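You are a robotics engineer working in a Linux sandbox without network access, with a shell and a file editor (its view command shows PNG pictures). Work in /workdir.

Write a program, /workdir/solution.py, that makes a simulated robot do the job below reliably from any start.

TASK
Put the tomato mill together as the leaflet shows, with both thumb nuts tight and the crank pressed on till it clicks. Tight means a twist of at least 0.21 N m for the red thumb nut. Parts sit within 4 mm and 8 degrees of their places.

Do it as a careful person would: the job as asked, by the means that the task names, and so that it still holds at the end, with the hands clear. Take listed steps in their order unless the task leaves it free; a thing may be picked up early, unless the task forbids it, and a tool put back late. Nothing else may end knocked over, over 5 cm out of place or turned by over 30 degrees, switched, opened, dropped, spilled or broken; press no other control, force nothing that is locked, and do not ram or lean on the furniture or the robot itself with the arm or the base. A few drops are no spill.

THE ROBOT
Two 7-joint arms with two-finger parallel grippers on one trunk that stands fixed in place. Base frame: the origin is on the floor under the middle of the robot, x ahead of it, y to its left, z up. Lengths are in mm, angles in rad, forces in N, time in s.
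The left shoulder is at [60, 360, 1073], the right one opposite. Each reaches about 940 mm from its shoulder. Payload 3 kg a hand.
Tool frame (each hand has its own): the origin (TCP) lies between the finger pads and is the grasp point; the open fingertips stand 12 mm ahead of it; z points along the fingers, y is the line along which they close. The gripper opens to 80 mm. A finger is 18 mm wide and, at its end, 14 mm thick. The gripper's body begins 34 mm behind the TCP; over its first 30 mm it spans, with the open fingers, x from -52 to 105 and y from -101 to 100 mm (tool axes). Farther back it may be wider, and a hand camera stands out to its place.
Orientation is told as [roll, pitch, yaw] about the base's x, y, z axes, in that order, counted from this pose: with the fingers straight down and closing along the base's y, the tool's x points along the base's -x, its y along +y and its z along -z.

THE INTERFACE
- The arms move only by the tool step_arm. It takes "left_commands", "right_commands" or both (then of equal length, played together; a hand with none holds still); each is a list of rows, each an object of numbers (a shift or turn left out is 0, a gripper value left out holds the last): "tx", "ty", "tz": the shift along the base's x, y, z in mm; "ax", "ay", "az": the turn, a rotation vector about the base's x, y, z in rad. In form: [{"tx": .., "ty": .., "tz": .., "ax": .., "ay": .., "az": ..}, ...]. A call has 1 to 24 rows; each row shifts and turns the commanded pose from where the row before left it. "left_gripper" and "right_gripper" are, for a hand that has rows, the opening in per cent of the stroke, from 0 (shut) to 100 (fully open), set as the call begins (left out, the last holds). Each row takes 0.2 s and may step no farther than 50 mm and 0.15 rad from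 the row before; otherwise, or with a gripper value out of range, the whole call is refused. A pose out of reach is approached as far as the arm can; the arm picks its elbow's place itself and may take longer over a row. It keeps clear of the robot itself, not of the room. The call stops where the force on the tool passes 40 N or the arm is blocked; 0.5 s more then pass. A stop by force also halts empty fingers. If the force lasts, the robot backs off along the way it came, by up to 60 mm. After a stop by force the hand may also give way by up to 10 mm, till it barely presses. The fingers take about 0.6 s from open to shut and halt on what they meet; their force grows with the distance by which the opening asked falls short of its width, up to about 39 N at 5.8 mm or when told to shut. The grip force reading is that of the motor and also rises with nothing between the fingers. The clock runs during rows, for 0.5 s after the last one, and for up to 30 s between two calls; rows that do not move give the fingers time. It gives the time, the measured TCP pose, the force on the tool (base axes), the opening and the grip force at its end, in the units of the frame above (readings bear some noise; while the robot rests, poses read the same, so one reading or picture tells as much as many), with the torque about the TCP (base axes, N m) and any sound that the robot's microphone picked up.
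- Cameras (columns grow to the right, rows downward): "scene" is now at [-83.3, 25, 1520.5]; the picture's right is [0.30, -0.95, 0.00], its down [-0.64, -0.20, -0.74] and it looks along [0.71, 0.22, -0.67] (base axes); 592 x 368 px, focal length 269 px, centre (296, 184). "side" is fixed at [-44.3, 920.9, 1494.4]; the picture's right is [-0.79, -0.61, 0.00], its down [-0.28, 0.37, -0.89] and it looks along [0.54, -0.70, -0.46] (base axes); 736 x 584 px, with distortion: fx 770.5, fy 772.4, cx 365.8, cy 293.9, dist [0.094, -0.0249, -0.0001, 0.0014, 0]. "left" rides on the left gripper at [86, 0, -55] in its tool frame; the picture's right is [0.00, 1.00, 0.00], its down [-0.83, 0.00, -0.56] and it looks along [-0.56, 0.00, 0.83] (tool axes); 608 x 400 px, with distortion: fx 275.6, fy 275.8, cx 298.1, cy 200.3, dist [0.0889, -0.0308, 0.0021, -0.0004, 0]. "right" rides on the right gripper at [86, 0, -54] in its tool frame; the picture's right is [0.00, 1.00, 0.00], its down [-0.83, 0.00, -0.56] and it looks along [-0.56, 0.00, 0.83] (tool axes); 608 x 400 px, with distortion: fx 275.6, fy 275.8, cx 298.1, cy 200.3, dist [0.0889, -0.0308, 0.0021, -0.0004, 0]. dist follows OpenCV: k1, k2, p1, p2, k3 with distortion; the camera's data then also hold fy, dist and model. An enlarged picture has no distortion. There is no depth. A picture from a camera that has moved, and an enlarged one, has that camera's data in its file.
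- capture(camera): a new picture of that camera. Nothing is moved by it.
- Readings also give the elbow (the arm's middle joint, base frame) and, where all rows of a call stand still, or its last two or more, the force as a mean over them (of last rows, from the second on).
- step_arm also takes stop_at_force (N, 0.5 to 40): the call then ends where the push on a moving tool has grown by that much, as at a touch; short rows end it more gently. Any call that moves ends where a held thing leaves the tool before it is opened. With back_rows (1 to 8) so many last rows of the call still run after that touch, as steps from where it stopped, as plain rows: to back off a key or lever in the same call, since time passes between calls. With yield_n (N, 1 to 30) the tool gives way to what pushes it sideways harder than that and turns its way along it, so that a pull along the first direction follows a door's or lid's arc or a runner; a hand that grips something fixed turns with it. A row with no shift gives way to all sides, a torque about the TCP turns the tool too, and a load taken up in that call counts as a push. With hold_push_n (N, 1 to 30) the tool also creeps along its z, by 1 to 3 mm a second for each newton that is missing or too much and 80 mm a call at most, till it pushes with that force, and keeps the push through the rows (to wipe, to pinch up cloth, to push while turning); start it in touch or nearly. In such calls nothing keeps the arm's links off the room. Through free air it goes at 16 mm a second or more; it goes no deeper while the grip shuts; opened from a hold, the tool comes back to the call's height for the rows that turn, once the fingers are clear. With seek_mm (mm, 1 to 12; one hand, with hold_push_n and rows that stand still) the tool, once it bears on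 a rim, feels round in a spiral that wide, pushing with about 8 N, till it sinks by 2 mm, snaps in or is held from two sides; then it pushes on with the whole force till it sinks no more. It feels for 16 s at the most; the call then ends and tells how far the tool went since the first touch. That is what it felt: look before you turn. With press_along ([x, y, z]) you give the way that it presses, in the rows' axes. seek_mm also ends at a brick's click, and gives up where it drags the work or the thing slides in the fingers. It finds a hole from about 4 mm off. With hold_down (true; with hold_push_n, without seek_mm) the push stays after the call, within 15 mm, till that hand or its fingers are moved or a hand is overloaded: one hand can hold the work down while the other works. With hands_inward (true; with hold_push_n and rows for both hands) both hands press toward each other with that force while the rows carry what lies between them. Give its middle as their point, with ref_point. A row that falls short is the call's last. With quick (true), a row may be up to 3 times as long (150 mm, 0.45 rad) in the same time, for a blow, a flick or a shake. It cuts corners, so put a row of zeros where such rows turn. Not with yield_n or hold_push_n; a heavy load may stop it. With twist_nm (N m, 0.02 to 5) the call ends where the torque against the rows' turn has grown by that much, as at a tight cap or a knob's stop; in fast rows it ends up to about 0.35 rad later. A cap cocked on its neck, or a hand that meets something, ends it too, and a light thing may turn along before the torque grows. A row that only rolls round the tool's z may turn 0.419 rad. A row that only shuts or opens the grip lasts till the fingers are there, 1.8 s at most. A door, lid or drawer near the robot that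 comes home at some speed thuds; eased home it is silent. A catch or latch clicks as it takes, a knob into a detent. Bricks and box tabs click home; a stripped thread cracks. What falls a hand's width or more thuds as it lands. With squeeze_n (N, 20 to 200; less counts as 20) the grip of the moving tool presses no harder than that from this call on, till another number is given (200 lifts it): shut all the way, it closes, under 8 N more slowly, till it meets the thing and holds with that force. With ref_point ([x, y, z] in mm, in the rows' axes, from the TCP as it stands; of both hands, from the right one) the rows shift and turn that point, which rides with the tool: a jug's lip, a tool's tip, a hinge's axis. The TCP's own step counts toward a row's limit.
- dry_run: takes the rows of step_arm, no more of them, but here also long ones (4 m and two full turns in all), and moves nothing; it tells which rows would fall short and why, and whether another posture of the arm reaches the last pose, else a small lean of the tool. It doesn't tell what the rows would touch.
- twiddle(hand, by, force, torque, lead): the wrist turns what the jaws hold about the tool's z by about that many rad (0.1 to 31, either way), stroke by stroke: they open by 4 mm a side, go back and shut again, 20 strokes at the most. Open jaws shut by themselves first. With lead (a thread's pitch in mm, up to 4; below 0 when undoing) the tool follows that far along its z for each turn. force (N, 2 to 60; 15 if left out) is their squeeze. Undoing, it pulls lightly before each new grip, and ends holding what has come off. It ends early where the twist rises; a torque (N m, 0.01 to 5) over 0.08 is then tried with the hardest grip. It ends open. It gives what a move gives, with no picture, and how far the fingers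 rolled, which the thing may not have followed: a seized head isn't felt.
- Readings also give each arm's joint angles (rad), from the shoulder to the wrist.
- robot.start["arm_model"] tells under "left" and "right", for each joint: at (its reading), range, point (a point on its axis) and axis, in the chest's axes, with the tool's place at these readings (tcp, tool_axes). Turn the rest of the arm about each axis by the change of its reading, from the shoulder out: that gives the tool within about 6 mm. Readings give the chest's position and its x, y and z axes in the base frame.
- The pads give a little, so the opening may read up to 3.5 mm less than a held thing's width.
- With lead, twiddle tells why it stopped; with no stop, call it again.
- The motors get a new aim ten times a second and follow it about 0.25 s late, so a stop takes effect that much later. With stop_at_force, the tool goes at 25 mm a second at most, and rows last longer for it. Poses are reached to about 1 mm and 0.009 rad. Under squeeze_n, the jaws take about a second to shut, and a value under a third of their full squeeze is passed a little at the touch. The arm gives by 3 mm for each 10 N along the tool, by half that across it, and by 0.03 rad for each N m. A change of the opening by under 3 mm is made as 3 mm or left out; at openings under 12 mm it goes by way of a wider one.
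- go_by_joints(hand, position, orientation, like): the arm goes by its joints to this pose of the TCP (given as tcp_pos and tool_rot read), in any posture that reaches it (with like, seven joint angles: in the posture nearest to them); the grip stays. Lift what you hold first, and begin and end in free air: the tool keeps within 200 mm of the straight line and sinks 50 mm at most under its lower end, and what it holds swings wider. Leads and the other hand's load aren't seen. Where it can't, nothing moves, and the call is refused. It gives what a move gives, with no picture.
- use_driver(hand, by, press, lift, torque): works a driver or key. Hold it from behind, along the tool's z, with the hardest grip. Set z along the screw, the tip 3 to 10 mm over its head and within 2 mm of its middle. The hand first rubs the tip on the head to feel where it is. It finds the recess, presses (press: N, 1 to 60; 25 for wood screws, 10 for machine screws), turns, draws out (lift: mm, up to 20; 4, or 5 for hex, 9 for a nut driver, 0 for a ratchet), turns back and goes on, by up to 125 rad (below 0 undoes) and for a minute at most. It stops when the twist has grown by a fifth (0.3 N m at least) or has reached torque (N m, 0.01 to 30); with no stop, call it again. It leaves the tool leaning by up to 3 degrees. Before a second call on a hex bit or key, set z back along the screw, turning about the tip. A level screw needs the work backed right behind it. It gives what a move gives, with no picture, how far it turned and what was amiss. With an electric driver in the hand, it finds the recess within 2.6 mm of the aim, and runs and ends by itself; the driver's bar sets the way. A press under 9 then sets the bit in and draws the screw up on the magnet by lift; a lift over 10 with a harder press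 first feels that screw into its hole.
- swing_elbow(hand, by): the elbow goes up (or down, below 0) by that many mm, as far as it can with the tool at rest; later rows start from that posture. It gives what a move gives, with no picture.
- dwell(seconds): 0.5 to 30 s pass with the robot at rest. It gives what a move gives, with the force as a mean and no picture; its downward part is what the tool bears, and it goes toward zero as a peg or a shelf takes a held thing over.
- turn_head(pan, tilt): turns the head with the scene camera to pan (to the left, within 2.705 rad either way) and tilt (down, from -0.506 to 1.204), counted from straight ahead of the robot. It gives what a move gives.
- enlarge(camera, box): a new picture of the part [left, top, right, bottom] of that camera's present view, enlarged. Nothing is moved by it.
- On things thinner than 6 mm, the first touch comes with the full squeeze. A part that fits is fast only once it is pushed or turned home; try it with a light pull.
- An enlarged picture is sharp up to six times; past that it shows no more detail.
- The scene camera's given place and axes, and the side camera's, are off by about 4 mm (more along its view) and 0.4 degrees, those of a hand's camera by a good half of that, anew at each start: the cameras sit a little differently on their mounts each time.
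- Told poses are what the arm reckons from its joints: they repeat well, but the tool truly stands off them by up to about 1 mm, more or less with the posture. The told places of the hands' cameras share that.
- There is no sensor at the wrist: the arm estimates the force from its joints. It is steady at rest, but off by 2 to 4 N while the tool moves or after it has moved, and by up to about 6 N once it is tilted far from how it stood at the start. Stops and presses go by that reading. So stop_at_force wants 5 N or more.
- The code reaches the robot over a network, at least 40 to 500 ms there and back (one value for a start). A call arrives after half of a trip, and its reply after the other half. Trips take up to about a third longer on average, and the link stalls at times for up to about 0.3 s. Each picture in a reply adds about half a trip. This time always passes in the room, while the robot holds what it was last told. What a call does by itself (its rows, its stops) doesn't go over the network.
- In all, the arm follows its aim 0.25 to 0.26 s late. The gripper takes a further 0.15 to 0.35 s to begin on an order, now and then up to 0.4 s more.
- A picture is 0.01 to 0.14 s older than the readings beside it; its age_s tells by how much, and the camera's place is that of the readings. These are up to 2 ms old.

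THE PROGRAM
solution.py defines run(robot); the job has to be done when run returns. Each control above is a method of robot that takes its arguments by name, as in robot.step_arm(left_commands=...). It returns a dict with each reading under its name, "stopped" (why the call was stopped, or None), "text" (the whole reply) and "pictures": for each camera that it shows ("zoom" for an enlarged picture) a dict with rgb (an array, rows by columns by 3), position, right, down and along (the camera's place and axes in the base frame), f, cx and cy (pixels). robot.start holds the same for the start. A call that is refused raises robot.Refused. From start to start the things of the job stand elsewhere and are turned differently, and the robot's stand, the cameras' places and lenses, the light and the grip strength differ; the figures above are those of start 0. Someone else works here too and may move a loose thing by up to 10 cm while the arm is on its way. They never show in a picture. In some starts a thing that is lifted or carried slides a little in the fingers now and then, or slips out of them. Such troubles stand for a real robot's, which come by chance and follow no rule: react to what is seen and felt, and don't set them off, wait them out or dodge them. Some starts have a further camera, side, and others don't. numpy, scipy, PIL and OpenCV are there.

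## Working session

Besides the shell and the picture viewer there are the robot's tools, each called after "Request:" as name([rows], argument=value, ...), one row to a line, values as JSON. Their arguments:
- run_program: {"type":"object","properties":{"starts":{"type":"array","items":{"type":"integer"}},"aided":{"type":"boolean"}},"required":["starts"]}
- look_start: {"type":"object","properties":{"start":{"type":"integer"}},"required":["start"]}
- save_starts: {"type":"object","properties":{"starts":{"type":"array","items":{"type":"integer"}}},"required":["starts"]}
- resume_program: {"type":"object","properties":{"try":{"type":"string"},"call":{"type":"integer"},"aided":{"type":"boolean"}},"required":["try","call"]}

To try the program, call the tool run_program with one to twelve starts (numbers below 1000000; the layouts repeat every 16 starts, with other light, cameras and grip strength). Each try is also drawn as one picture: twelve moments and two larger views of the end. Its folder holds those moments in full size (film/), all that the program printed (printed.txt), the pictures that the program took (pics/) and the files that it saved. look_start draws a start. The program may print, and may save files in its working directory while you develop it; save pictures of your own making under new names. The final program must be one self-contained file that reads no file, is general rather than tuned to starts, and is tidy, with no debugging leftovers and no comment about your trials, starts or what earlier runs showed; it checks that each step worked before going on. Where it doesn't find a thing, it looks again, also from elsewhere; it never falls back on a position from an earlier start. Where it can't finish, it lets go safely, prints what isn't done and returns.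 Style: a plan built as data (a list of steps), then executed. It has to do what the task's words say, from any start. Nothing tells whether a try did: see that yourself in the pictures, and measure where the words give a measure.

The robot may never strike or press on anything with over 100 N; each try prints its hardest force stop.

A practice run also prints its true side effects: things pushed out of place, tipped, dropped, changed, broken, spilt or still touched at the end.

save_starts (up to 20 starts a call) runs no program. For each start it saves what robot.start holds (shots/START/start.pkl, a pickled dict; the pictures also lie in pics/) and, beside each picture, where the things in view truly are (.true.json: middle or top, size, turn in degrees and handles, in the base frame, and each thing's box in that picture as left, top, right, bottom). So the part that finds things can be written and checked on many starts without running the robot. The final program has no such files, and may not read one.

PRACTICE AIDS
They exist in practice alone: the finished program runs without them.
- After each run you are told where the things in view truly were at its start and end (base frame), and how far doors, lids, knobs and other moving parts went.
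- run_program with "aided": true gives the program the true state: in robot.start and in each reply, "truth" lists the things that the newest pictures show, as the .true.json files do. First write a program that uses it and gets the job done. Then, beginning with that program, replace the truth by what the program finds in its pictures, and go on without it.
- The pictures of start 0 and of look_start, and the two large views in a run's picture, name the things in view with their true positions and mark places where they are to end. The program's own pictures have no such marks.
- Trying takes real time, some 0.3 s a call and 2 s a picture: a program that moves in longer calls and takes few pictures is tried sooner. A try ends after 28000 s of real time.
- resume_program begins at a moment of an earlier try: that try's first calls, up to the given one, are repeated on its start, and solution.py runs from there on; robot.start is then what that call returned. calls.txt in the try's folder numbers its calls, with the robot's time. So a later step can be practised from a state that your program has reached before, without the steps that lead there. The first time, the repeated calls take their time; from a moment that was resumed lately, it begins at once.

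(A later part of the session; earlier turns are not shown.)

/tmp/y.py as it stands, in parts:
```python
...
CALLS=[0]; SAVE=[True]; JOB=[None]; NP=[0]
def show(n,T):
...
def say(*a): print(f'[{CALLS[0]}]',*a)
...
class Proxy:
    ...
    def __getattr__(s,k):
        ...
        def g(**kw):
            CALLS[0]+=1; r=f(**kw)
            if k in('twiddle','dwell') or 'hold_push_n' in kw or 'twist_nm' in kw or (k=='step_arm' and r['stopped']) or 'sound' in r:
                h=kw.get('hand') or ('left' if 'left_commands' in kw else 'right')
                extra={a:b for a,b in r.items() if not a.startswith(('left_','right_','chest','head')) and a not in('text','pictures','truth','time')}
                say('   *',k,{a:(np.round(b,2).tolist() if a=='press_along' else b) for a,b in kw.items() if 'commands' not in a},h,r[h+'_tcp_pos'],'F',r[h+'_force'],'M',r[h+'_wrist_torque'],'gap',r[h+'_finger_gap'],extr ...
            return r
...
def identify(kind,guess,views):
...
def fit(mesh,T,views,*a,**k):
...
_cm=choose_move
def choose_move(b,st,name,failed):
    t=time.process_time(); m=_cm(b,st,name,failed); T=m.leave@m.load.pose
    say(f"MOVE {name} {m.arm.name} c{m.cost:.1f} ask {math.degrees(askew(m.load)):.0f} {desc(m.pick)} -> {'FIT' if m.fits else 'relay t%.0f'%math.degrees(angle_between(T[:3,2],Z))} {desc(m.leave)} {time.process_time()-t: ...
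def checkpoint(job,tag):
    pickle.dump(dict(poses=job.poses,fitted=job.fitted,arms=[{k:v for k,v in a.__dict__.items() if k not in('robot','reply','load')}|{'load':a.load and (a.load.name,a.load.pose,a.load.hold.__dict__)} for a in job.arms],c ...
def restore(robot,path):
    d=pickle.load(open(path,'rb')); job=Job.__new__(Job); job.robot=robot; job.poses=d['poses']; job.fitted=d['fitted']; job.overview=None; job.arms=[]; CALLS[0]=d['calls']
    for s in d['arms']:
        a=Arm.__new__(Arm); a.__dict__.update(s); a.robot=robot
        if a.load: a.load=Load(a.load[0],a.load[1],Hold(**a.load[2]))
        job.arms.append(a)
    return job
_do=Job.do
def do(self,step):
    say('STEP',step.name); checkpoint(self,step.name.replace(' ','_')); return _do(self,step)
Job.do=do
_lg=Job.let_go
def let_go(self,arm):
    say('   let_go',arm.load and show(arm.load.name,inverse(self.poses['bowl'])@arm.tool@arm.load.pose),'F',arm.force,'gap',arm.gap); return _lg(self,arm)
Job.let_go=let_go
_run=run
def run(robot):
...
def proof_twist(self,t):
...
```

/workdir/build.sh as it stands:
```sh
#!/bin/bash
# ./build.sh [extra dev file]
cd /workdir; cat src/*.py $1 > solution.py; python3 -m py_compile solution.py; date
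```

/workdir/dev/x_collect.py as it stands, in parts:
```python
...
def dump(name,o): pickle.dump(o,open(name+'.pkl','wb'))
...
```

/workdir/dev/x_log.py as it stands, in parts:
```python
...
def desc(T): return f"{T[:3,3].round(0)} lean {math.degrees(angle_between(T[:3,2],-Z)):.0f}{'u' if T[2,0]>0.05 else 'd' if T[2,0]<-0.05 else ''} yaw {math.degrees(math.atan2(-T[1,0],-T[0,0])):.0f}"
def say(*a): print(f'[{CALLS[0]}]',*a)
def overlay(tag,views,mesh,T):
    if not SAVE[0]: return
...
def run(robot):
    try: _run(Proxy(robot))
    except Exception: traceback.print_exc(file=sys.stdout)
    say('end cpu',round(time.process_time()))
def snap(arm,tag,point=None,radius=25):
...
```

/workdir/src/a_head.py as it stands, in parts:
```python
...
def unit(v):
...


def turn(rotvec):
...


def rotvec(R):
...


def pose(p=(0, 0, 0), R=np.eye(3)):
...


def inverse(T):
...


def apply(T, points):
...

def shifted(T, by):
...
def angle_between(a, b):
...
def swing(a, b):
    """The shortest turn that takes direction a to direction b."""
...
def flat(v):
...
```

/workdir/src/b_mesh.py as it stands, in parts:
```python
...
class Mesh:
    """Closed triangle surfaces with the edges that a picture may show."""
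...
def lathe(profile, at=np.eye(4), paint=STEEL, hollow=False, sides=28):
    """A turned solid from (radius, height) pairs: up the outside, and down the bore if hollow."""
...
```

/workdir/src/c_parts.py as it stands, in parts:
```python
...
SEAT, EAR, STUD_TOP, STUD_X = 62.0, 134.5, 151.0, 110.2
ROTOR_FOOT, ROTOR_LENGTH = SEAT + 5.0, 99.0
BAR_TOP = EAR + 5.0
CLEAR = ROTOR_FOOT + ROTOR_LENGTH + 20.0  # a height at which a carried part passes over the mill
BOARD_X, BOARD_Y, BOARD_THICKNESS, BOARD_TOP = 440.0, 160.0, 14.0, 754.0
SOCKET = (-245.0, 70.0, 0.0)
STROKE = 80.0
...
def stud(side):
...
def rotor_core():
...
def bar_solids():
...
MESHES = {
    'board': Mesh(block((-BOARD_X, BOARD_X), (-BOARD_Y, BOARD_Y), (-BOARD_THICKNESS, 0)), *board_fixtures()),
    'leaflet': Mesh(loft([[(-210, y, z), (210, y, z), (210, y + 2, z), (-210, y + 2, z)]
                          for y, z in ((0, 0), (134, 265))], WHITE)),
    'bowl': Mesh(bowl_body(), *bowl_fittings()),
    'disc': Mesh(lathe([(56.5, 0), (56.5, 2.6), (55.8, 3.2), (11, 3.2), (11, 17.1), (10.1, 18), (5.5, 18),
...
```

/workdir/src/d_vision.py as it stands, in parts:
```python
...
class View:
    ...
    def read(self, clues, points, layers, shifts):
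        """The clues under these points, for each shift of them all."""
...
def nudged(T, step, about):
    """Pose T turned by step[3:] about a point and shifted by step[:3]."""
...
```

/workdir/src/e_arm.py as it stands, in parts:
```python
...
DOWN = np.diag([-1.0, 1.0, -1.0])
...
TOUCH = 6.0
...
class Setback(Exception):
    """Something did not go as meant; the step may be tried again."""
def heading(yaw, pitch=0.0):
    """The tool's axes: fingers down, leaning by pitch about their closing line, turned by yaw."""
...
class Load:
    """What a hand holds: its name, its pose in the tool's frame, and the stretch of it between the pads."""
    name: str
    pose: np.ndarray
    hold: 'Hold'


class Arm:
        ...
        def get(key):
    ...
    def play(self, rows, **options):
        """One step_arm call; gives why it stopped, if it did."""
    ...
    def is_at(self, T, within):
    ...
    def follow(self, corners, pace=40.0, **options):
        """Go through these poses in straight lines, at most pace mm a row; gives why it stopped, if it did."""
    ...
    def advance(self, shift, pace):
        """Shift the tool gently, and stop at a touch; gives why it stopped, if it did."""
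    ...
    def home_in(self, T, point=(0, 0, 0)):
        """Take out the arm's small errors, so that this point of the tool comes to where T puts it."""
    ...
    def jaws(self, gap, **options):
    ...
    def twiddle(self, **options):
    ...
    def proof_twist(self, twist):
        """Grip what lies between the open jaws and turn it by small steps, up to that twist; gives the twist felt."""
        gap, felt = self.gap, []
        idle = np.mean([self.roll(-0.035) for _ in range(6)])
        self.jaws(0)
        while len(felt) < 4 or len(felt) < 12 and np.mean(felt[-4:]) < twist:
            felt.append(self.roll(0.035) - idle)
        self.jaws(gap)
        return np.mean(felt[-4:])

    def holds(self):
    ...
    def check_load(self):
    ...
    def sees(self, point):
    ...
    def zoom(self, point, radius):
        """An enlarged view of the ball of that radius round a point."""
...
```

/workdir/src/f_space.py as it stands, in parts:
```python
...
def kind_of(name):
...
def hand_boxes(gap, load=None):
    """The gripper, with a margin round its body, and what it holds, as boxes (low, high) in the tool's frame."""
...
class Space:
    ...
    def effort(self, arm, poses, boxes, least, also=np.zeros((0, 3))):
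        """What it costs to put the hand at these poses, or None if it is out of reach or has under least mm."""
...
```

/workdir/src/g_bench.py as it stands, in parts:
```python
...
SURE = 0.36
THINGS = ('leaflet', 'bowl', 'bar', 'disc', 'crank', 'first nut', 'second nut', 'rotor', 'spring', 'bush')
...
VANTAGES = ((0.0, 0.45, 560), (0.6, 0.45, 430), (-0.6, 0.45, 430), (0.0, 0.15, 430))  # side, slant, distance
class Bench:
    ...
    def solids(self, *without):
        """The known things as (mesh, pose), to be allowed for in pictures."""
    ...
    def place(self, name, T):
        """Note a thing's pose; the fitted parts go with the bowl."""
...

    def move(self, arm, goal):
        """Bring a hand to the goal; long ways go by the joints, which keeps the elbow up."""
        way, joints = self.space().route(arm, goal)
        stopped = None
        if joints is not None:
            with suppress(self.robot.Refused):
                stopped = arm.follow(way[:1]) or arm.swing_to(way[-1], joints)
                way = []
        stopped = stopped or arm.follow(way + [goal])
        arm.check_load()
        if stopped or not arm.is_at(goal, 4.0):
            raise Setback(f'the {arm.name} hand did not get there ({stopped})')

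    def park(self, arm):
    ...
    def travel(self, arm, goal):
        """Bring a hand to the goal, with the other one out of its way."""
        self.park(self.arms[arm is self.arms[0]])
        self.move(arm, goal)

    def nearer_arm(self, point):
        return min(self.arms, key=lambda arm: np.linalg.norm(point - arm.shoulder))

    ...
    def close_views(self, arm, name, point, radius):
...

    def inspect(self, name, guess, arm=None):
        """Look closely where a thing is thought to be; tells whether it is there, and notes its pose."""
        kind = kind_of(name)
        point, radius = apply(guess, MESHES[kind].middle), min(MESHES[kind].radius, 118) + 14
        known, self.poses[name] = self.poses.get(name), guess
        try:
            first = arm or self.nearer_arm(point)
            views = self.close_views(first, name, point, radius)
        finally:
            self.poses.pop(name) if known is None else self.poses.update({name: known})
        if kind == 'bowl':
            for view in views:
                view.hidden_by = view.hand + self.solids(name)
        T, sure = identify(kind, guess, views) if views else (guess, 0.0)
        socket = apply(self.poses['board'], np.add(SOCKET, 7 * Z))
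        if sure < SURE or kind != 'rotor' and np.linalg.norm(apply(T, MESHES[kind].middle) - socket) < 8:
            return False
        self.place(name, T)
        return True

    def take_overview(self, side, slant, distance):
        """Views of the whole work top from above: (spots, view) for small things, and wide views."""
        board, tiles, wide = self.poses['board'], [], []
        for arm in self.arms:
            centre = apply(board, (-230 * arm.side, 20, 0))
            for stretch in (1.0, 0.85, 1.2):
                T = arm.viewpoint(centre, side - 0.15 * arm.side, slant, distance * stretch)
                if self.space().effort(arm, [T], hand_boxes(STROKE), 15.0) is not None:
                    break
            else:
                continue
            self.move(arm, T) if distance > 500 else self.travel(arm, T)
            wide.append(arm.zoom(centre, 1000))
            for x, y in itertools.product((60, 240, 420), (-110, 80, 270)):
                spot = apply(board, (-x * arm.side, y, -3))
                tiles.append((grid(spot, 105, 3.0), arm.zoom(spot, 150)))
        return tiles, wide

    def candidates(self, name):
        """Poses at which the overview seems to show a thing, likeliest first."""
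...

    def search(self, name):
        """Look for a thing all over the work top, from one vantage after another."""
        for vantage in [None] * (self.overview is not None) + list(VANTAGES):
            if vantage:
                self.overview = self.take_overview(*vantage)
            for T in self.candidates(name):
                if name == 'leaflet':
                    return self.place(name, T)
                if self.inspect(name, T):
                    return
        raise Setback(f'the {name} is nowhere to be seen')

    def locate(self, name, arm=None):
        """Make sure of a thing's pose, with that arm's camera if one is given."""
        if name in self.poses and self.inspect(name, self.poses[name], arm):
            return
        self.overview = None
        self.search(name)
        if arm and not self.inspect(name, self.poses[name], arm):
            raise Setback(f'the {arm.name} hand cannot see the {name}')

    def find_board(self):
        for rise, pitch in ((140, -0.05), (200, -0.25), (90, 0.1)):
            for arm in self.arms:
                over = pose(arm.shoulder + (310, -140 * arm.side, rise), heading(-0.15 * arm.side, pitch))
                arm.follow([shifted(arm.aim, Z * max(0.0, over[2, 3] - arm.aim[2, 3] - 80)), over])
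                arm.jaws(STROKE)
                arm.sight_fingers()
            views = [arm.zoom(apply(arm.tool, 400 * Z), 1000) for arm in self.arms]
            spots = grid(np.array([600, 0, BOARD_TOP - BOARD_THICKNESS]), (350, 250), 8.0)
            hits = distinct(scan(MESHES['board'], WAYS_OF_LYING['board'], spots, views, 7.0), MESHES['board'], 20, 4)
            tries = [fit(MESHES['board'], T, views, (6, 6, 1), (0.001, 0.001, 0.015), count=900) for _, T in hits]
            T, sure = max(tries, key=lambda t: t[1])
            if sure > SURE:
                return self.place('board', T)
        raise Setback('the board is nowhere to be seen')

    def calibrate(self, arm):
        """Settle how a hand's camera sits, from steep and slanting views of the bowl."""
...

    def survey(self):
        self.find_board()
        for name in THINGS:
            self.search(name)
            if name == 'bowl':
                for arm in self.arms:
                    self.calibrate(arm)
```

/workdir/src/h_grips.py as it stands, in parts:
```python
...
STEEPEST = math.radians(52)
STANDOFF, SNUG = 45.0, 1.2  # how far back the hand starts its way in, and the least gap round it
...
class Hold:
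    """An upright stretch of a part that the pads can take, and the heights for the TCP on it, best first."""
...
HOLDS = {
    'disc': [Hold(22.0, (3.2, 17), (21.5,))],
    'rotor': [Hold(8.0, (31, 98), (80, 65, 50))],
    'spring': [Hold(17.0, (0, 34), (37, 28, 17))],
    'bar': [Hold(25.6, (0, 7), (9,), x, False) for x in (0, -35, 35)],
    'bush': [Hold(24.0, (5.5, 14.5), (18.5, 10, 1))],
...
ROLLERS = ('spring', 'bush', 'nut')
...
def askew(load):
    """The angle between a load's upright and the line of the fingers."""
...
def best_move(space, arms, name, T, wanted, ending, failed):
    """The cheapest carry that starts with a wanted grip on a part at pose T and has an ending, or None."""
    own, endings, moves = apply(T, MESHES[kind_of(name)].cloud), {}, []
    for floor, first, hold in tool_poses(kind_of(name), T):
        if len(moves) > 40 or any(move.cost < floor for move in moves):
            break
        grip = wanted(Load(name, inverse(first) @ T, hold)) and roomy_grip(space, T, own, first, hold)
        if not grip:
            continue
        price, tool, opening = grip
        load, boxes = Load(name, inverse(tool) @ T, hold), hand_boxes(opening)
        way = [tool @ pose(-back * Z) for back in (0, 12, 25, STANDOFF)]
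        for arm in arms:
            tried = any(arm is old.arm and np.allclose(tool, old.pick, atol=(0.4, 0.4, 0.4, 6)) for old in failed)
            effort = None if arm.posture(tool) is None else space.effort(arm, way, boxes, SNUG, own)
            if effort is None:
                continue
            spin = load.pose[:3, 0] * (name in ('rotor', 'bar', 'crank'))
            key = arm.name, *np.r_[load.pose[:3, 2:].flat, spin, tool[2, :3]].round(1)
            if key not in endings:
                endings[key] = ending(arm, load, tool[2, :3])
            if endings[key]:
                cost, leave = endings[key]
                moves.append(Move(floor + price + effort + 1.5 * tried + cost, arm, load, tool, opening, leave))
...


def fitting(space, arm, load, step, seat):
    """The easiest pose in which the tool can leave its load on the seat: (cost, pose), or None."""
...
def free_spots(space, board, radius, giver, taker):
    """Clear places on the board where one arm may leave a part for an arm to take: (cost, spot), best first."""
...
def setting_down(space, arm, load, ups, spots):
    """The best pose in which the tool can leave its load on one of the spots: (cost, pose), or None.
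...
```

```bash
cd /workdir && python3 - <<'E'
import re
def sub(path,a,b,n=1):
    s=open(path).read(); assert s.count(a)>=1,(path,a); open(path,'w').write(s.replace(a,b) if n==0 else s.replace(a,b,n))
# ---- arm
sub('src/e_arm.py','''    """What a hand holds: its name, its pose in the tool's frame, and the stretch of it between the pads."""
    name: str
    pose: np.ndarray
    hold: 'Hold'
''','''    """What a hand holds: its name, its pose in the tool's frame, and the stretch of it between the pads."""
    name: str
    pose: np.ndarray
    hold: 'Hold'
    up: np.ndarray = None  # the direction in the tool's frame that pointed up where it lay
''')
sub('src/e_arm.py',"len(felt) < 12 and","len(felt) < 16 and")
# ---- grips
sub('src/h_grips.py','''        load, boxes = Load(name, inverse(tool) @ T, hold), hand_boxes(opening)''','''        load, boxes = Load(name, inverse(tool) @ T, hold, tool[2, :3]), hand_boxes(opening)''')
sub('src/h_grips.py','''spin, tool[2, :3]].round(1)''','''spin, load.up].round(1)''')
sub('src/h_grips.py','''ending(arm, load, tool[2, :3])''','''ending(arm, load)''')
s=open('src/h_grips.py').read()
i=s.index('def choose_move')
s=s[:i]+'''def choose_move(bench, step, failed):
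    """The next carry for a part: to its seat if a grip allows that, else to where and how it can be taken better."""
    name, kind = step.name, kind_of(step.name)
    T, space, seat = bench.poses[name], bench.space(name), bench.poses['bowl'] @ pose(step.seat)
    if not bench.on_mill(name):
        move = best_move(space, bench.arms, name, T,
                         lambda load: askew(load) < step.askew + 0.01 and (load.hold.x == 0 or kind == 'bar'),
                         lambda arm, load: fitting(space, arm, load, step, seat), failed)
        if move:
            return replace(move, fits=True)
    hold = HOLDS[kind][0]
    square = Load(name, inverse(pose(hold.heights[0] * Z, DOWN)), hold)
    able = [arm for arm in bench.arms if fitting(space, arm, square, step, seat)] or [bench.nearer_arm(seat[:3, 3])]
    spots = {arm: free_spots(space, bench.poses['board'], MESHES[kind].radius, arm, arm if arm in able else able[0])
             for arm in bench.arms}
    upright = np.radians(range(0, 41 if kind == 'rotor' else 16, 5))
    for leans in [upright] + [upright + math.pi / 2] * int(kind in ROLLERS and T[2, 2] < -0.3) + [None]:
        def ending(arm, load):
            axis = load.pose[:3, 2]
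            ups = [load.up] if leans is None else [turn(unit(np.cross(axis, -Z)) * lean) @ axis for lean in leans]
            return setting_down(space, arm, load, ups, spots[arm])

        move = best_move(space, bench.arms, name, T,
                         lambda load: leans is None or askew(load) < leans[-1] + STEEPEST, ending, failed)
        if move:
            return move
    raise Setback(f'no hand can get at the {name}')


'''
open('src/h_grips.py','w').write(s)
# ---- bench
s=open('src/g_bench.py').read()
i=s.index('    def inspect'); j=s.index('    def take_overview')
s=s[:i]+'''    def inspect(self, name, arm=None):
        """Look closely where a thing is thought to be; tells whether it is there, and notes its pose."""
        kind, guess, views = kind_of(name), self.poses[name], []
        point, radius = apply(guess, MESHES[kind].middle), min(MESHES[kind].radius, 118) + 14
        for viewer in [arm] if arm else [self.nearer_arm(point), self.other(self.nearer_arm(point))]:
            views = views or self.close_views(viewer, name, point, radius)
        T, sure = identify(kind, guess, views) if views else (guess, 0.0)
        socket = apply(self.poses['board'], np.add(SOCKET, 7 * Z))
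        if sure < SURE or kind != 'rotor' and np.linalg.norm(apply(T, MESHES[kind].middle) - socket) < 8:
            return False
        self.place(name, T)
        return True

'''+s[j:]
i=s.index('    def search'); j=s.index('    def find_board')
s=s[:i]+'''    def search(self, name):
        """Look for a thing all over the work top, from one vantage after another."""
        for vantage in [None] * (self.overview is not None) + list(VANTAGES):
            if vantage:
                self.overview = self.take_overview(*vantage)
            for T in self.candidates(name):
                self.place(name, T)
                if name == 'leaflet' or self.inspect(name):
                    return
        raise Setback(f'the {name} is nowhere to be seen')

    def locate(self, name, arm=None):
        """Make sure of a thing's pose, with that arm's camera if one is given."""
        if name in self.poses and self.inspect(name, arm):
            return
        self.overview = None
        self.search(name)
        if arm and not self.inspect(name, arm):
            raise Setback(f'the {arm.name} hand cannot see the {name}')

'''+s[j:]
i=s.index('    def survey')
s=s[:i]+'''    def survey(self):
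        """Find everything once, so that the hands can keep clear of it; a missing part is sought again in its turn."""
        self.find_board()
        for name in THINGS:
            with suppress(Setback):
                self.search(name)
            for arm in self.arms * (name == 'bowl' and name in self.poses):
                with suppress(Setback):
                    self.calibrate(arm)


'''
s=s.replace("self.park(self.arms[arm is self.arms[0]])","self.park(self.other(arm))")
s=s.replace('''    def nearer_arm(self, point):''','''    def other(self, arm):
        return self.arms[arm is self.arms[0]]

    def nearer_arm(self, point):''')
s=s.replace('''    def move(self, arm, goal):''','''    def on_mill(self, name):
        middle = apply(inverse(self.poses['bowl']) @ self.poses[name], MESHES[kind_of(name)].middle)
        return np.linalg.norm(flat(middle)) < 140 and middle[2] > SEAT

    def move(self, arm, goal):''')
open('src/g_bench.py','w').write(s)
E
cat > src/i_job.py <<'E'
# ---------------------------------------------------------------- fastening

THREAD, PITCH, TIGHT = 6.0, 1.0, 0.3  # how far a nut runs down its stud, how far a turn, and the twist to aim at
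CATCH = 1.5  # how far the crank sinks as it clicks


def screw_down(arm):
    """Run the nut between the jaws down its stud; tells whether it has proved tight."""
    rolled = 0.0
    for _ in range(7):
        reply = arm.twiddle(by=20.0, lead=PITCH, torque=TIGHT)
        rolled += reply['fingers rolled']
        if reply['stopped'] and arm.proof_twist(TIGHT) > TIGHT - 0.05:
            return True
        if rolled > (THREAD + 3) / PITCH * 2 * math.pi:
            break
    return False


def press_on(arm):
    """Press the crank between the jaws down its shaft; tells whether it was heard to click."""
    for push in (26.0, 30.0, 30.0):
        arm.play([{}] * 10, hold_push_n=push)
        if arm.reply.get('heard') in ('snap', 'click'):
            return True
    return False


# ---------------------------------------------------------------- handling

ATTEMPTS = 14


@dataclass
class Mark:
    """A feature of the mill that a part goes onto: whose it is, its shape, and its tops in that thing's frame."""
    owner: str
    mesh: Mesh
    tops: list


def clamped(load):
    """The load as flat pads leave it: in the middle between them, and square to them."""
    T, hold = load.pose, load.hold
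    side = unit(Y - T[:3, 2] * T[1, 2]) if hold.round else T[:3, 1] * np.sign(T[1, 1])
    middle = apply(T, (hold.x, 0, np.clip(inverse(T)[2, 3], *hold.span)))
    return replace(load, pose=nudged(T, np.r_[-middle[1] * Y, rotvec(swing(side, Y))], middle))


class Job(Bench):
    """The handling of the parts."""

    def __init__(self, robot):
        super().__init__(robot)
        self.fast, self.failed = set(), []

    def sight_marks(self, arm, marks, facing):
        """The poses of the marks' owners for this arm, seen from just above with the hand facing three ways."""
        space, boxes, views = self.space(), hand_boxes(STROKE), [[] for _ in marks]
        centre, yaw = apply(self.poses[marks[0].owner], marks[0].tops[0]), math.atan2(-facing[1, 0], -facing[0, 0])
        for sides in ((1.5, 0.8, 2.3), (-1.5, -0.8, -2.3), (0.0, 0.4, -0.4)):
            poses = (pose(centre + rise * Z, heading(yaw + side)) for rise in (32, 55, 80) for side in sides)
            over = next((T for T in poses if space.effort(arm, [T], boxes, 14.0) is not None), None)
            if over is None:
                continue
            self.travel(arm, over)
            for mark, seen in zip(marks, views):
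                for top in apply(self.poses[mark.owner], mark.tops):
                    if arm.sees(top):
                        seen.append(arm.zoom(top - 8 * Z, 20))
                        seen[-1].hidden_by = seen[-1].hand + self.solids(mark.owner)
        found = []
        for mark, seen in zip(marks, views):
            T, sure = fit(mark.mesh, self.poses[mark.owner], seen, (1.5,) * 3, (0.003, 0.003, 0.01),
                          about=np.mean(mark.tops, 0))
            if sure < SURE:
                raise Setback(f'the {mark.owner} is not where it was')
            found.append(T)
        return found

    def confirm(self, arm, name, within):
        """Check with one view that a thing has stayed where it was; gives the shift that the view suggests."""
        mesh, T = MESHES[kind_of(name)], self.poses[name]
        view = arm.zoom(apply(T, mesh.middle), mesh.radius + 10)
        view.hidden_by = view.hand + self.solids(name)
        seen, sure = fit(mesh, T, [view], (1.5, 1.5, 0.3), (0.3 / mesh.radius,) * 3)
        shift = apply(seen, mesh.middle) - apply(T, mesh.middle)
        if sure < SURE or np.linalg.norm(shift) > within:
            raise Setback(f'the {name} is not where it was')
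        return shift

    def grip(self, move):
        """Close the pads on a part where it lies."""
        arm, name = move.arm, move.load.name
        arm.jaws(move.opening)
        self.travel(arm, move.pick @ pose(-STANDOFF * Z))
        shift = self.confirm(arm, name, 4.0)
        goal, T = shifted(move.pick, shift), shifted(self.poses[name], shift)
        if not arm.follow([goal @ pose(-22 * Z)], 5.0, stop_at_force=TOUCH):
            arm.home_in(goal @ pose(-22 * Z))
            arm.advance(22 * goal[:3, 2], 3.0)
        if arm.is_at(goal, 4.0):
            arm.jaws(0)
            arm.load = clamped(replace(move.load, pose=inverse(arm.tool) @ T))
        if not arm.holds():
            arm.load = None
            arm.jaws(move.opening)
            arm.follow([goal @ pose(-STANDOFF * Z)], 12.0)
            raise Setback(f'the fingers did not get the {name}')
        del self.poses[name]
        self.overview = None

    def take(self, move):
        self.grip(move)
        move.arm.follow([shifted(move.arm.aim, 30 * Z)], 8.0)
        move.arm.check_load()

    def sight_load(self, arm):
        """Find how the load sits between the pads."""
        load = arm.load
        mesh, pinch = MESHES[kind_of(load.name)], inverse(load.pose)[:3, 3]
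        view = arm.zoom(apply(arm.tool @ load.pose, mesh.middle), min(mesh.radius, 70) + 8)
        view.hidden_by = view.hand[:1]
        (T, sure), (slid, surer) = (fit(mesh, view.tool @ load.pose, [view], (slip, 0.3, slip),
                                        (0.01, slip / 40, 0.01), view.tool, pinch) for slip in (1.0, 5.0))
        if max(sure, surer) < SURE:
            raise Setback(f'the {load.name} does not sit well in the hand')
        load.pose = inverse(view.tool) @ (slid if surer > sure + 0.05 else T)

    def release(self, arm):
        """Count the load among the things that lie still."""
        if arm.load:
            self.poses[arm.load.name], arm.load = arm.tool @ arm.load.pose, None

    def let_go(self, arm):
        """Open the jaws and draw the hand back."""
        self.release(arm)
        arm.jaws(arm.gap + 11)
        arm.follow([arm.aim @ pose(-STANDOFF * Z)], 12.0)

    def set_down(self, arm, leave):
        self.travel(arm, shifted(leave, 30 * Z))
        arm.advance(leave[:3, 3] - arm.tool[:3, 3], 2.5)
        arm.check_load()
        self.let_go(arm)

    def mount(self, step, move):
        """Take a part, bring it over its place and lower it on."""
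        arm, bowl = move.arm, self.poses['bowl']
        owners = self.sight_marks(arm, step.marks, move.leave) if step.marks else []
        tops = [apply(T, mark.tops).mean(0) for T, mark in zip(owners, step.marks)]
        if step.marks and step.marks[-1] is BOTH_STUDS:
            bowl = owners[-1]
        up, seat = bowl[:3, 2], apply(bowl, step.seat)
        if tops:
            seat = tops[-1] + up * (up @ (seat - tops[-1]))
        planned = move.leave @ move.load.pose
        fall = round(up @ (planned[:3, 3] - apply(self.poses['bowl'], step.seat)))
        self.take(move)
        self.travel(arm, shifted(move.leave, Z * (bowl[2, 3] + CLEAR - planned[2, 3])))
        self.sight_load(arm)
        if askew(arm.load) > step.askew + 0.08:
            raise Setback(f'the {step.name} has turned in the hand')
        self.confirm(arm, 'bowl', 4.0)
        held = arm.tool @ arm.load.pose
        R = swing(held[:3, 2], up) @ held[:3, :3]
        if step.name == 'bar':
            R = swing(R[:, 0], bowl[:3, 0] * np.sign(R[:, 0] @ bowl[:3, 0])) @ R
        for top in tops or [apply(bowl, STUD_TOP * Z)]:
            self.enter(arm, pose(top, R))
        self.lower(arm, pose(seat + (fall + step.run) * up, R))

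    def enter(self, arm, T):
        """Bring the load to just above pose T, where it meets the mill."""
        tool = T @ pose(2.5 * Z) @ inverse(arm.load.pose)
        stopped = arm.follow([shifted(tool, Z * (arm.aim[2, 3] - tool[2, 3])), tool], 4.0, stop_at_force=TOUCH)
        arm.check_load()
        if stopped:
            raise Setback(f'the {arm.load.name} caught on its way down')
        arm.home_in(tool, arm.load.pose[:3, 3])

    def lower(self, arm, T):
        """Lower the load to pose T, feeling for the way in if it bears on a rim."""
        def short():
            return T[:3, 2] @ (arm.tool @ arm.load.pose - T)[:3, 3]

        arm.advance(-max(short(), 0.0) * T[:3, 2], 2.0)
        arm.check_load()
        if short() > 2.5:
            arm.play([{}] * 3, hold_push_n=8.0, seek_mm=3.0, press_along=list(-T[:3, 2]))
            arm.check_load()
        if short() > 2.5:
            raise Setback(f'the {arm.load.name} does not go down')

    def finish(self, step, arm):
        """Fasten the load, if the step asks for that, and leave it."""
        self.release(arm)
        if step.fasten and step.fasten(arm):
            self.fast.add(step.name)
        self.let_go(arm)

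    def offset(self, step):
        """A part's pose as seen from its seat."""
        return inverse(self.poses['bowl'] @ pose(step.seat)) @ self.poses[step.name]

    def seated(self, step, above=0.0):
        """Whether a part is on its seat, or straight over it by no more than above."""
        off = self.offset(step)
        miss = off[:3, 3] - np.clip(off[2, 3], 0, above) * Z
        across = abs(off[1, 0]) if step.name == 'bar' else 0.0
        return np.linalg.norm(miss) < 3.5 and angle_between(off[:3, 2], Z) < 0.11 and across < 0.03

    def fasten_again(self, step):
        """Take hold of a part that is already on its stud or shaft, and go on with it there."""
        move = best_move(self.space(step.name), self.arms, step.name, self.poses[step.name],
                         lambda load: askew(load) < 0.01 and load.hold.x == 0, lambda arm, load: (0.0, None), [])
        if move is None:
            raise Setback(f'no hand can get at the {step.name}')
        T = self.poses[step.name] @ pose(Z * (step.run - self.offset(step)[2, 3]))
        self.grip(move)
        self.release(move.arm)
        self.finish(step, move.arm)

    def attempt(self, step):
        """Look at a part, and tick it off if it is home; else make the next move with it."""
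        self.locate(step.name)
        if self.seated(step) and (step.name in self.fast or not step.fasten):
            self.fitted.append(step.name)
        elif step.fasten and self.seated(step, step.run):
            self.fasten_again(step)
        else:
            self.fast.discard(step.name)
            move = choose_move(self, step, self.failed)
            self.failed.append(move)
            if move.fits:
                self.locate('bowl', move.arm)
                self.mount(step, move)
                self.finish(step, move.arm)
            else:
                self.take(move)
                self.set_down(move.arm, move.leave)

    def put_aside(self, arm):
        """Set a hand's load down on a clear spot."""
        space, load = self.space(), arm.load
        spots = free_spots(space, self.poses['board'], MESHES[kind_of(load.name)].radius, arm, arm)
        found = setting_down(space, arm, load, [load.pose[:3, 2], load.up], spots)
        if found is None:
            raise Setback(f'there is no clear spot for the {load.name}')
        self.set_down(arm, found[1])

    def free_hands(self):
        """Put down what is still held: on a clear spot, or failing that on whatever is under it."""
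        for arm in self.arms:
            for _ in range(3):
                with suppress(Setback):
                    if arm.load:
                        self.put_aside(arm)
            if arm.load:
                arm.advance(Z * (BOARD_TOP - BOARD_THICKNESS - arm.tool[2, 3]), 4.0)
                self.let_go(arm)

    def carry_out(self, plan):
        """Work through the plan; gives the steps that are left undone."""
        for step in plan:
            self.failed = []
            for _ in range(ATTEMPTS):
                try:
                    self.attempt(step)
                except (Setback, self.robot.Refused) as setback:
                    print(f'{step.name}: {setback}')
                    self.free_hands()
                    with suppress(Setback):
                        self.locate('bowl')
                if step.name in self.fitted:
                    break
            else:
                break
        return [step for step in plan if step.name not in self.fitted]


# ---------------------------------------------------------------- the plan

@dataclass
class Step:
    """One part to fit: its seat in the bowl's frame, and the marks that it goes over in turn."""
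    name: str
    seat: tuple
    marks: list
    fasten: object = None  # what makes it fast
    run: float = 0.0  # how far it goes down as it is made fast
    askew: float = 0.0  # how far the fingers may lean from the part's upright
    fall: float = 0.0  # how far above its seat it may be let go, where the hand has no room lower down
    facing: float = 0.0  # what it is worth to have it point the way the leaflet draws it


HUB = Mark('disc', Mesh(lathe([(11, 3.2), (11, 17.1), (10.1, 18), (5.5, 18), (4.6, 17.1), (4.6, 0)], hollow=True)),
           [(0, 0, 18)])
SHAFT = Mark('rotor', Mesh(rotor_core()[2]), [(0, 0, ROTOR_LENGTH)])
BAR_HOLE = Mark('bar', Mesh(*bar_solids()), [(0, 0, 5)])
STUDS = [Mark('bowl', Mesh(stud(side)), [(side * STUD_X, 0, STUD_TOP)]) for side in (-1, 1)]
BOTH_STUDS = Mark('bowl', Mesh(stud(-1), stud(1)), STUDS[0].tops + STUDS[1].tops)

PLAN = [
    Step('disc', (0, 0, SEAT), [], fall=26),
    Step('rotor', (0, 0, ROTOR_FOOT), [HUB], askew=0.96, facing=1.0),
    Step('spring', (0, 0, ROTOR_FOOT + 31), [SHAFT], askew=0.52, fall=8),
    Step('bar', (0, 0, EAR), [SHAFT, BOTH_STUDS]),
    Step('bush', (0, 0, EAR), [SHAFT, BAR_HOLE], askew=0.35),
    Step('first nut', (-STUD_X, 0, BAR_TOP), STUDS[:1], screw_down, THREAD),
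    Step('second nut', (STUD_X, 0, BAR_TOP), STUDS[1:], screw_down, THREAD),
    Step('crank', (0, 0, ROTOR_FOOT + ROTOR_LENGTH - 15), [SHAFT], press_on, CATCH, facing=2.0),
]


def run(robot):
    job, undone = Job(robot), PLAN
    try:
        job.survey()
        undone = job.carry_out(PLAN)
    except Setback as setback:
        print(setback)
    for arm in job.arms * ('board' in job.poses):
        with suppress(Setback):
            job.park(arm)
    print('Not fitted: ' + ', '.join(step.name for step in undone) if undone else 'The mill is put together.')
E
python3 - <<'E'
s=open('/workdir/src/i_job.py').read()
s=s.replace("""        T = self.poses[step.name] @ pose(Z * (step.run - self.offset(step)[2, 3]))
        self.grip(move)
        self.release(move.arm)
""","""        self.grip(move)
""")
open('/workdir/src/i_job.py','w').write(s)
s=open('/workdir/dev/x_log.py').read()
s=s.replace("def choose_move(b,st,name,failed):\n    t=time.process_time(); m=_cm(b,st,name,failed);","def choose_move(b,st,failed):\n    name=st.name; t=time.process_time(); m=_cm(b,st,failed);")
s=s.replace("or 'sound' in r:","or 'heard' in r:")
s=s.replace("if not a.startswith(('left_','right_','chest','head'))","if not a.startswith(('left','right','chest','head','stopped in'))")
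s=s.replace("extra={a:b for a,b in r.items()","extra={a:(b[:70] if isinstance(b,str) else b) for a,b in r.items()")
s=s.replace("""_do=Job.do
def do(self,step):
    say('STEP',step.name); checkpoint(self,step.name.replace(' ','_')); return _do(self,step)
Job.do=do
_lg=Job.let_go
def let_go(self,arm):
    say('   let_go',arm.load and show(arm.load.name,inverse(self.poses['bowl'])@arm.tool@arm.load.pose),'F',arm.force,'gap',arm.gap); return _lg(self,arm)
Job.let_go=let_go
""","""_do=Job.attempt
def attempt(self,step):
    say('STEP',step.name); checkpoint(self,step.name.replace(' ','_'))
    try: _do(self,step)
    except Exception as e: say('SETBACK',repr(e)); raise
    if step.name in self.fitted: say('FITTED',show(step.name,self.offset(step)))
Job.attempt=attempt
_lg=Job.release
def release(self,arm):
    if arm.load: say('   release',show(arm.load.name,inverse(self.poses['bowl'])@arm.tool@arm.load.pose),'F',arm.force,'gap',arm.gap)
    return _lg(self,arm)
Job.release=release
""")
s=s.replace("pickle.dump(dict(poses=job.poses,","pickle.dump(dict(fast=job.fast,poses=job.poses,").replace("a.load.hold.__dict__)","a.load.hold.__dict__,a.load.up)")
s=s.replace("job.overview=None; job.arms=[]; CALLS","job.overview=None; job.fast=d.get('fast',set()); job.failed=[]; job.arms=[]; CALLS").replace("Hold(**a.load[2]))","Hold(**a.load[2]),*a.load[3:])")
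s=s.replace("        job.arms.append(a)\n    return job","        job.arms.append(a); a.reply=robot.start\n    return job")
open('/workdir/dev/x_log.py','w').write(s)
s=open('/workdir/dev/lib.py').read()
s=s.replace("job.overview=None; job.arms=[]","job.overview=None; job.fast=d.get('fast',set()); job.failed=[]; job.arms=[]").replace("Hold(**a.load[2]))","Hold(**a.load[2]),*a.load[3:])")
open('/workdir/dev/lib.py','w').write(s)
E
cat > /tmp/x.py <<'E'
def _run(robot):
    j=restore(robot,'/workdir/runs/020_start11/cp_494_crank.pkl'); print(j.carry_out(PLAN[-1:]))
E
cat dev/x_log.py /tmp/x.py > /tmp/y.py; ./build.sh /tmp/y.py
```

```text
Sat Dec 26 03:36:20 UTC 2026
```

Request:
resume_program(try="020_start11", call=494)

```text
start 11: the program ran to its end; ended at 1243 s after 71 calls; force stops 0; side effects: none; picture: runs/023_start11/film.png
truly, at the start (base frame, mm): tomato mill bowl middle [492.0, -31.0, 829.0], turned -91.0 degrees; sieve disc middle [346.0, 247.0, 763.0], turned 94.0 degrees; mill rotor middle [690.0, 355.0, 786.0], turned 85.0 degrees; short spring middle [369.0, 148.0, 771.0], turned 122.0 degrees; cross bar middle [581.0, -333.0, 764.0], turned -91.0 degrees; bearing bush middle [538.0, 385.0, 761.0], turned 175.0 degrees; red thumb nut middle [464.0, -202.0, 762.0], turned 63.0 degrees; red thumb nut middle [456.0, -295.0, 762.0], turned -14.0 degrees; mill crank middle [489.0, -404.0, 767.0], turned 155.0 degrees; grey prep board middle [486.0, -31.0, 754.0], turned -91.0 degrees
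truly, at the end (base frame, mm): tomato mill bowl middle [492.0, -31.0, 829.0], turned -91.0 degrees; sieve disc middle [521.0, -32.0, 825.0], turned 123.0 degrees; mill rotor middle [521.0, -33.0, 871.0], turned -95.0 degrees; short spring middle [521.0, -33.0, 871.0], turned -73.0 degrees; cross bar middle [521.0, -31.0, 891.0], turned -91.0 degrees; bearing bush middle [521.0, -33.0, 897.0], turned -159.0 degrees; red thumb nut middle [518.0, -142.0, 902.0], turned 84.0 degrees; red thumb nut middle [523.0, 78.0, 902.0], turned -34.0 degrees; mill crank middle [519.0, -66.0, 928.0], turned -94.0 degrees; grey prep board middle [486.0, -31.0, 754.0], turned -91.0 degrees
[494] STEP crank
[499]   id 0.74 crank [ 509.9 -437.8  763.1] tilt 83.0 yaw 155.3
[499] MOVE crank right c4.8 ask 40 [ 467. -381.  771.] lean 43u yaw 66 -> relay t5 [ 404. -309.  791.] lean 35d yaw 150 0.9s
[502]    confirm 0.77 n1 d [0.03 0.65 0.35] r [ 0.13 -0.23  0.12]
[514]    release crank [224.2 -81.7   1.4] tilt 4.9 yaw -31.7 F [-0.4  0.8  0.1] gap 23.8
[516] STEP crank
[521]   id 0.73 crank [ 437.3 -254.4  752.6] tilt 0.0 yaw -121.9
[521] MOVE crank right c0.9 ask 0 [ 437. -254.  769.] lean 0 yaw 58 -> FIT [521. -31. 921.] lean 0 yaw 89 0.3s
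[526]   id 0.83 bowl [520.8 -31.6 753.1] tilt 0.3 yaw -91.4
[533]    sight_marks 0.76 n3 d [-1.39 -0.79  0.95] r [-0.06  0.13  0.06]
[538]    confirm 0.77 n1 d [-0.26 -0.06  0.76] r [ 0.49 -0.3   0.03]
[550]    sight_load 0.71 n1 d [-0.19  0.07 -1.11] r [ 0.15 -0.46  0.6 ]
[550]    sight_load 0.68 n1 d [-0.14  0.15 -1.11] r [-0.   -0.49  0.61]
[551]    confirm 0.79 n1 d [0.37 0.43 0.01] r [0.02 0.   0.  ]
[557]    * step_arm {'stop_at_force': 6.0} right [520.6, -31.6, 922.8] F [-1.9, 0.7, 1.8] M [-0.07, -0.07, 0.1] gap 21.6 {'stopped': 'stopped in row 8 (right hand): the force on the tool changed by as muc'}
[557]    release crank [ -0.8  -0.4 154.4] tilt 0.0 yaw -0.2 F [-1.9  0.7  1.8] gap 21.6
[558]    * step_arm {'hold_push_n': 26.0} right [521.2, -30.8, 921.4] F [-6.4, -2.4, 25.6] M [-0.23, 0.15, 0.05] gap 21.6 {'stopped': None, 'heard': 'snap'}
[560] STEP crank
[565]   id 0.60 crank [521.4 -33.7 904.8] tilt 0.0 yaw -94.8
[565] FITTED crank [1.4 0.6 0.6] tilt 0.3 yaw -3.5
[]
[565] end cpu 9
```

```bash
cd /workdir && python3 - <<'E'
s=open('/workdir/dev/x_log.py').read()
s=s.replace("def say(*a): print(f'[{CALLS[0]}]',*a)","def say(*a):\n    with open('log.txt','a') as f: print(f'[{CALLS[0]}]',*a,file=f)")
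s=s.replace("    say('end cpu',round(time.process_time()))","    print('end cpu',round(time.process_time()))")
open('/workdir/dev/x_log.py','w').write(s)
E
./build.sh dev/x_log.py
```

```text
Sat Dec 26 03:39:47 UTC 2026
```

Request:
run_program(starts=[0,1,2,3,4,5])

```text
start 0: the simulator could not run this start; take another

start 1: the simulator could not run this start; take another

start 2: the program ran to its end; ended at 1437 s after 630 calls; force stops 0; side effects: none; picture: runs/024_start2/film.png
truly, at the start (base frame, mm): tomato mill bowl middle [601.0, -20.0, 829.0], turned -90.0 degrees; sieve disc middle [475.0, 354.0, 763.0], turned -58.0 degrees; mill rotor middle [770.0, 260.0, 790.0], turned 2.0 degrees; short spring middle [642.0, 131.0, 771.0], turned 5.0 degrees; cross bar middle [695.0, -320.0, 764.0], turned -90.0 degrees; bearing bush middle [722.0, 350.0, 761.0], turned 75.0 degrees; red thumb nut middle [547.0, -296.0, 762.0], turned -177.0 degrees; red thumb nut middle [564.0, -358.0, 762.0], turned -158.0 degrees; mill crank middle [428.0, -265.0, 759.0], turned -165.0 degrees; grey prep board middle [595.0, -20.0, 754.0], turned -90.0 degrees
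truly, at the end (base frame, mm): tomato mill bowl middle [599.0, -19.0, 829.0], turned -91.0 degrees; sieve disc middle [628.0, -19.0, 825.0], turned 34.0 degrees; mill rotor middle [628.0, -21.0, 871.0], turned -91.0 degrees; short spring middle [628.0, -20.0, 871.0], turned 50.0 degrees; cross bar middle [628.0, -19.0, 891.0], turned -91.0 degrees; bearing bush middle [628.0, -20.0, 897.0], turned 66.0 degrees; red thumb nut middle [626.0, -130.0, 902.0], turned 41.0 degrees; red thumb nut middle [630.0, 90.0, 902.0], turned 72.0 degrees; mill crank middle [628.0, -54.0, 928.0], turned -90.0 degrees
bush: the bush has slipped out
The mill is put together.
end cpu 291

start 3: the simulator could not run this start; take another

start 4: the program did not end by itself; ended at 132 s after 75 calls; force stops 0; side effects: none; picture: runs/024_start4/film.png
truly, at the start (base frame, mm): tomato mill bowl middle [701.0, 30.0, 829.0], turned -90.0 degrees; sieve disc middle [545.0, 299.0, 763.0], turned -160.0 degrees; mill rotor middle [815.0, 247.0, 800.0], turned 5.0 degrees; short spring middle [789.0, 422.0, 771.0], turned -143.0 degrees; cross bar middle [795.0, -270.0, 764.0], turned -90.0 degrees; bearing bush middle [822.0, 362.0, 761.0], turned 48.0 degrees; red thumb nut middle [578.0, -188.0, 762.0], turned 80.0 degrees; red thumb nut middle [518.0, -152.0, 755.0], turned -90.0 degrees; mill crank middle [573.0, -290.0, 767.0], turned -114.0 degrees; grey prep board middle [695.0, 30.0, 754.0], turned -90.0 degrees
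truly, at the end (base frame, mm): tomato mill bowl middle [701.0, 30.0, 829.0], turned -90.0 degrees; sieve disc middle [545.0, 299.0, 763.0], turned -160.0 degrees; mill rotor middle [815.0, 247.0, 800.0], turned 5.0 degrees; short spring middle [789.0, 422.0, 771.0], turned -143.0 degrees; cross bar middle [795.0, -270.0, 764.0], turned -90.0 degrees; bearing bush middle [822.0, 362.0, 761.0], turned 48.0 degrees; red thumb nut middle [578.0, -188.0, 762.0], turned 80.0 degrees; red thumb nut middle [518.0, -152.0, 755.0], turned -90.0 degrees; mill crank middle [573.0, -290.0, 767.0], turned -114.0 degrees; grey prep board middle [695.0, 30.0, 754.0], turned -90.0 degrees; leaflet middle [1024.0, -274.0, 873.0], turned -88.0 degrees

start 5: the program did not end by itself; ended at 121 s after 89 calls; force stops 0; side effects: none; picture: runs/024_start5/film.png
truly, at the start (base frame, mm): tomato mill bowl middle [584.0, -52.0, 824.0], turned 177.0 degrees; sieve disc middle [595.0, 254.0, 763.0], turned -90.0 degrees; mill rotor middle [672.0, 412.0, 800.0], turned 160.0 degrees; short spring middle [539.0, 376.0, 771.0], turned -14.0 degrees; cross bar middle [771.0, -295.0, 764.0], turned -90.0 degrees; bearing bush middle [783.0, 405.0, 761.0], turned 120.0 degrees; red thumb nut middle [529.0, -321.0, 762.0], turned -12.0 degrees; red thumb nut middle [604.0, -281.0, 762.0], turned -151.0 degrees; mill crank middle [613.0, -353.0, 767.0], turned 37.0 degrees; grey prep board middle [670.0, 5.0, 754.0], turned -90.0 degrees
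truly, at the end (base frame, mm): tomato mill bowl middle [584.0, -52.0, 824.0], turned 177.0 degrees; sieve disc middle [595.0, 254.0, 763.0], turned -90.0 degrees; mill rotor middle [672.0, 412.0, 800.0], turned 160.0 degrees; short spring middle [539.0, 376.0, 771.0], turned -14.0 degrees; cross bar middle [771.0, -295.0, 764.0], turned -90.0 degrees; bearing bush middle [783.0, 405.0, 761.0], turned 120.0 degrees; red thumb nut middle [529.0, -321.0, 762.0], turned -12.0 degrees; red thumb nut middle [604.0, -281.0, 762.0], turned -151.0 degrees; mill crank middle [613.0, -353.0, 767.0], turned 37.0 degrees; grey prep board middle [670.0, 5.0, 754.0], turned -90.0 degrees
```

```bash
cd /workdir; ls runs | tail -8; for s in 4 5; do tail -4 runs/024_start$s/log.txt; tail -3 runs/024_start$s/calls.txt; cat runs/024_start$s/printed.txt; done; free -m; cat /sys/fs/cgroup/memory.max /sys/fs/cgroup/memory.peak /sys/fs/cgroup/memory.events 2>/dev/null; dmesg 2>/dev/null | tail -8; ps aux --sort=-rss | head -5; df -h /workdir | tail -1; du -sh runs
```

```text
022_start11
023_start11
024_start0
024_start1
024_start2
024_start3
024_start4
024_start5
[54]   cal 3 [ 0.06  0.04 -0.06] [-0.01  0.15  0.1 ] bowl [728.   30.4 752.7] tilt 0.3 yaw -89.9
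[58]   id 0.89 bar [ 794.  -269.2  760.6] tilt 0.0 yaw 90.0
[64]   id 0.71 disc [544.9 300.1 752.9] tilt 0.0 yaw -90.6
[71]   id 0.72 crank [ 604.4 -268.6  764.2] tilt 82.5 yaw -113.4
73 105.8 s enlarge
74 109.7 s step_arm
75 131.9 s enlarge
[67]   id 0.87 bar [ 770.9 -295.2  761.2] tilt 0.0 yaw 90.1
[73]   id 0.81 disc [595.6 254.6 753. ] tilt 0.0 yaw -0.4
[80]   id 0.61 crank [ 573.3 -355.5  763.6] tilt 82.4 yaw 36.9
[86]   id 0.76 nut [ 603.5 -280.9  753.4] tilt 0.0 yaw -155.6
87 116.9 s step_arm
88 117.2 s enlarge
89 121.1 s step_arm
               total        used        free      shared  buff/cache   available
Mem:            3984         354        3588          13         262        3630
Swap:              0           0           0
USER       PID %CPU %MEM    VSZ   RSS TTY      STAT START   TIME COMMAND
root         1  0.3  0.3  65472 13240 ?        S<Ll 01:26   0:32 /process_api --firecracker-init --addr 0.0.0.0:2024 --max-ws-buffer-size 32768 --block-local-connections --log-vsock-port 5002 --control-vsock-port 5001 --listen-vsock-port 2024 --tcp-readiness-only --auth-required
agent    15830  0.0  0.1   7112  4212 ?        R    04:16   0:00 ps aux --sort=-rss
agent      445  0.0  0.0   6104  3312 ?        Ss   01:26   0:00 bash /dev/fd/3
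/dev/vda        252G  2.6G   79G   4% /
836M	runs
```

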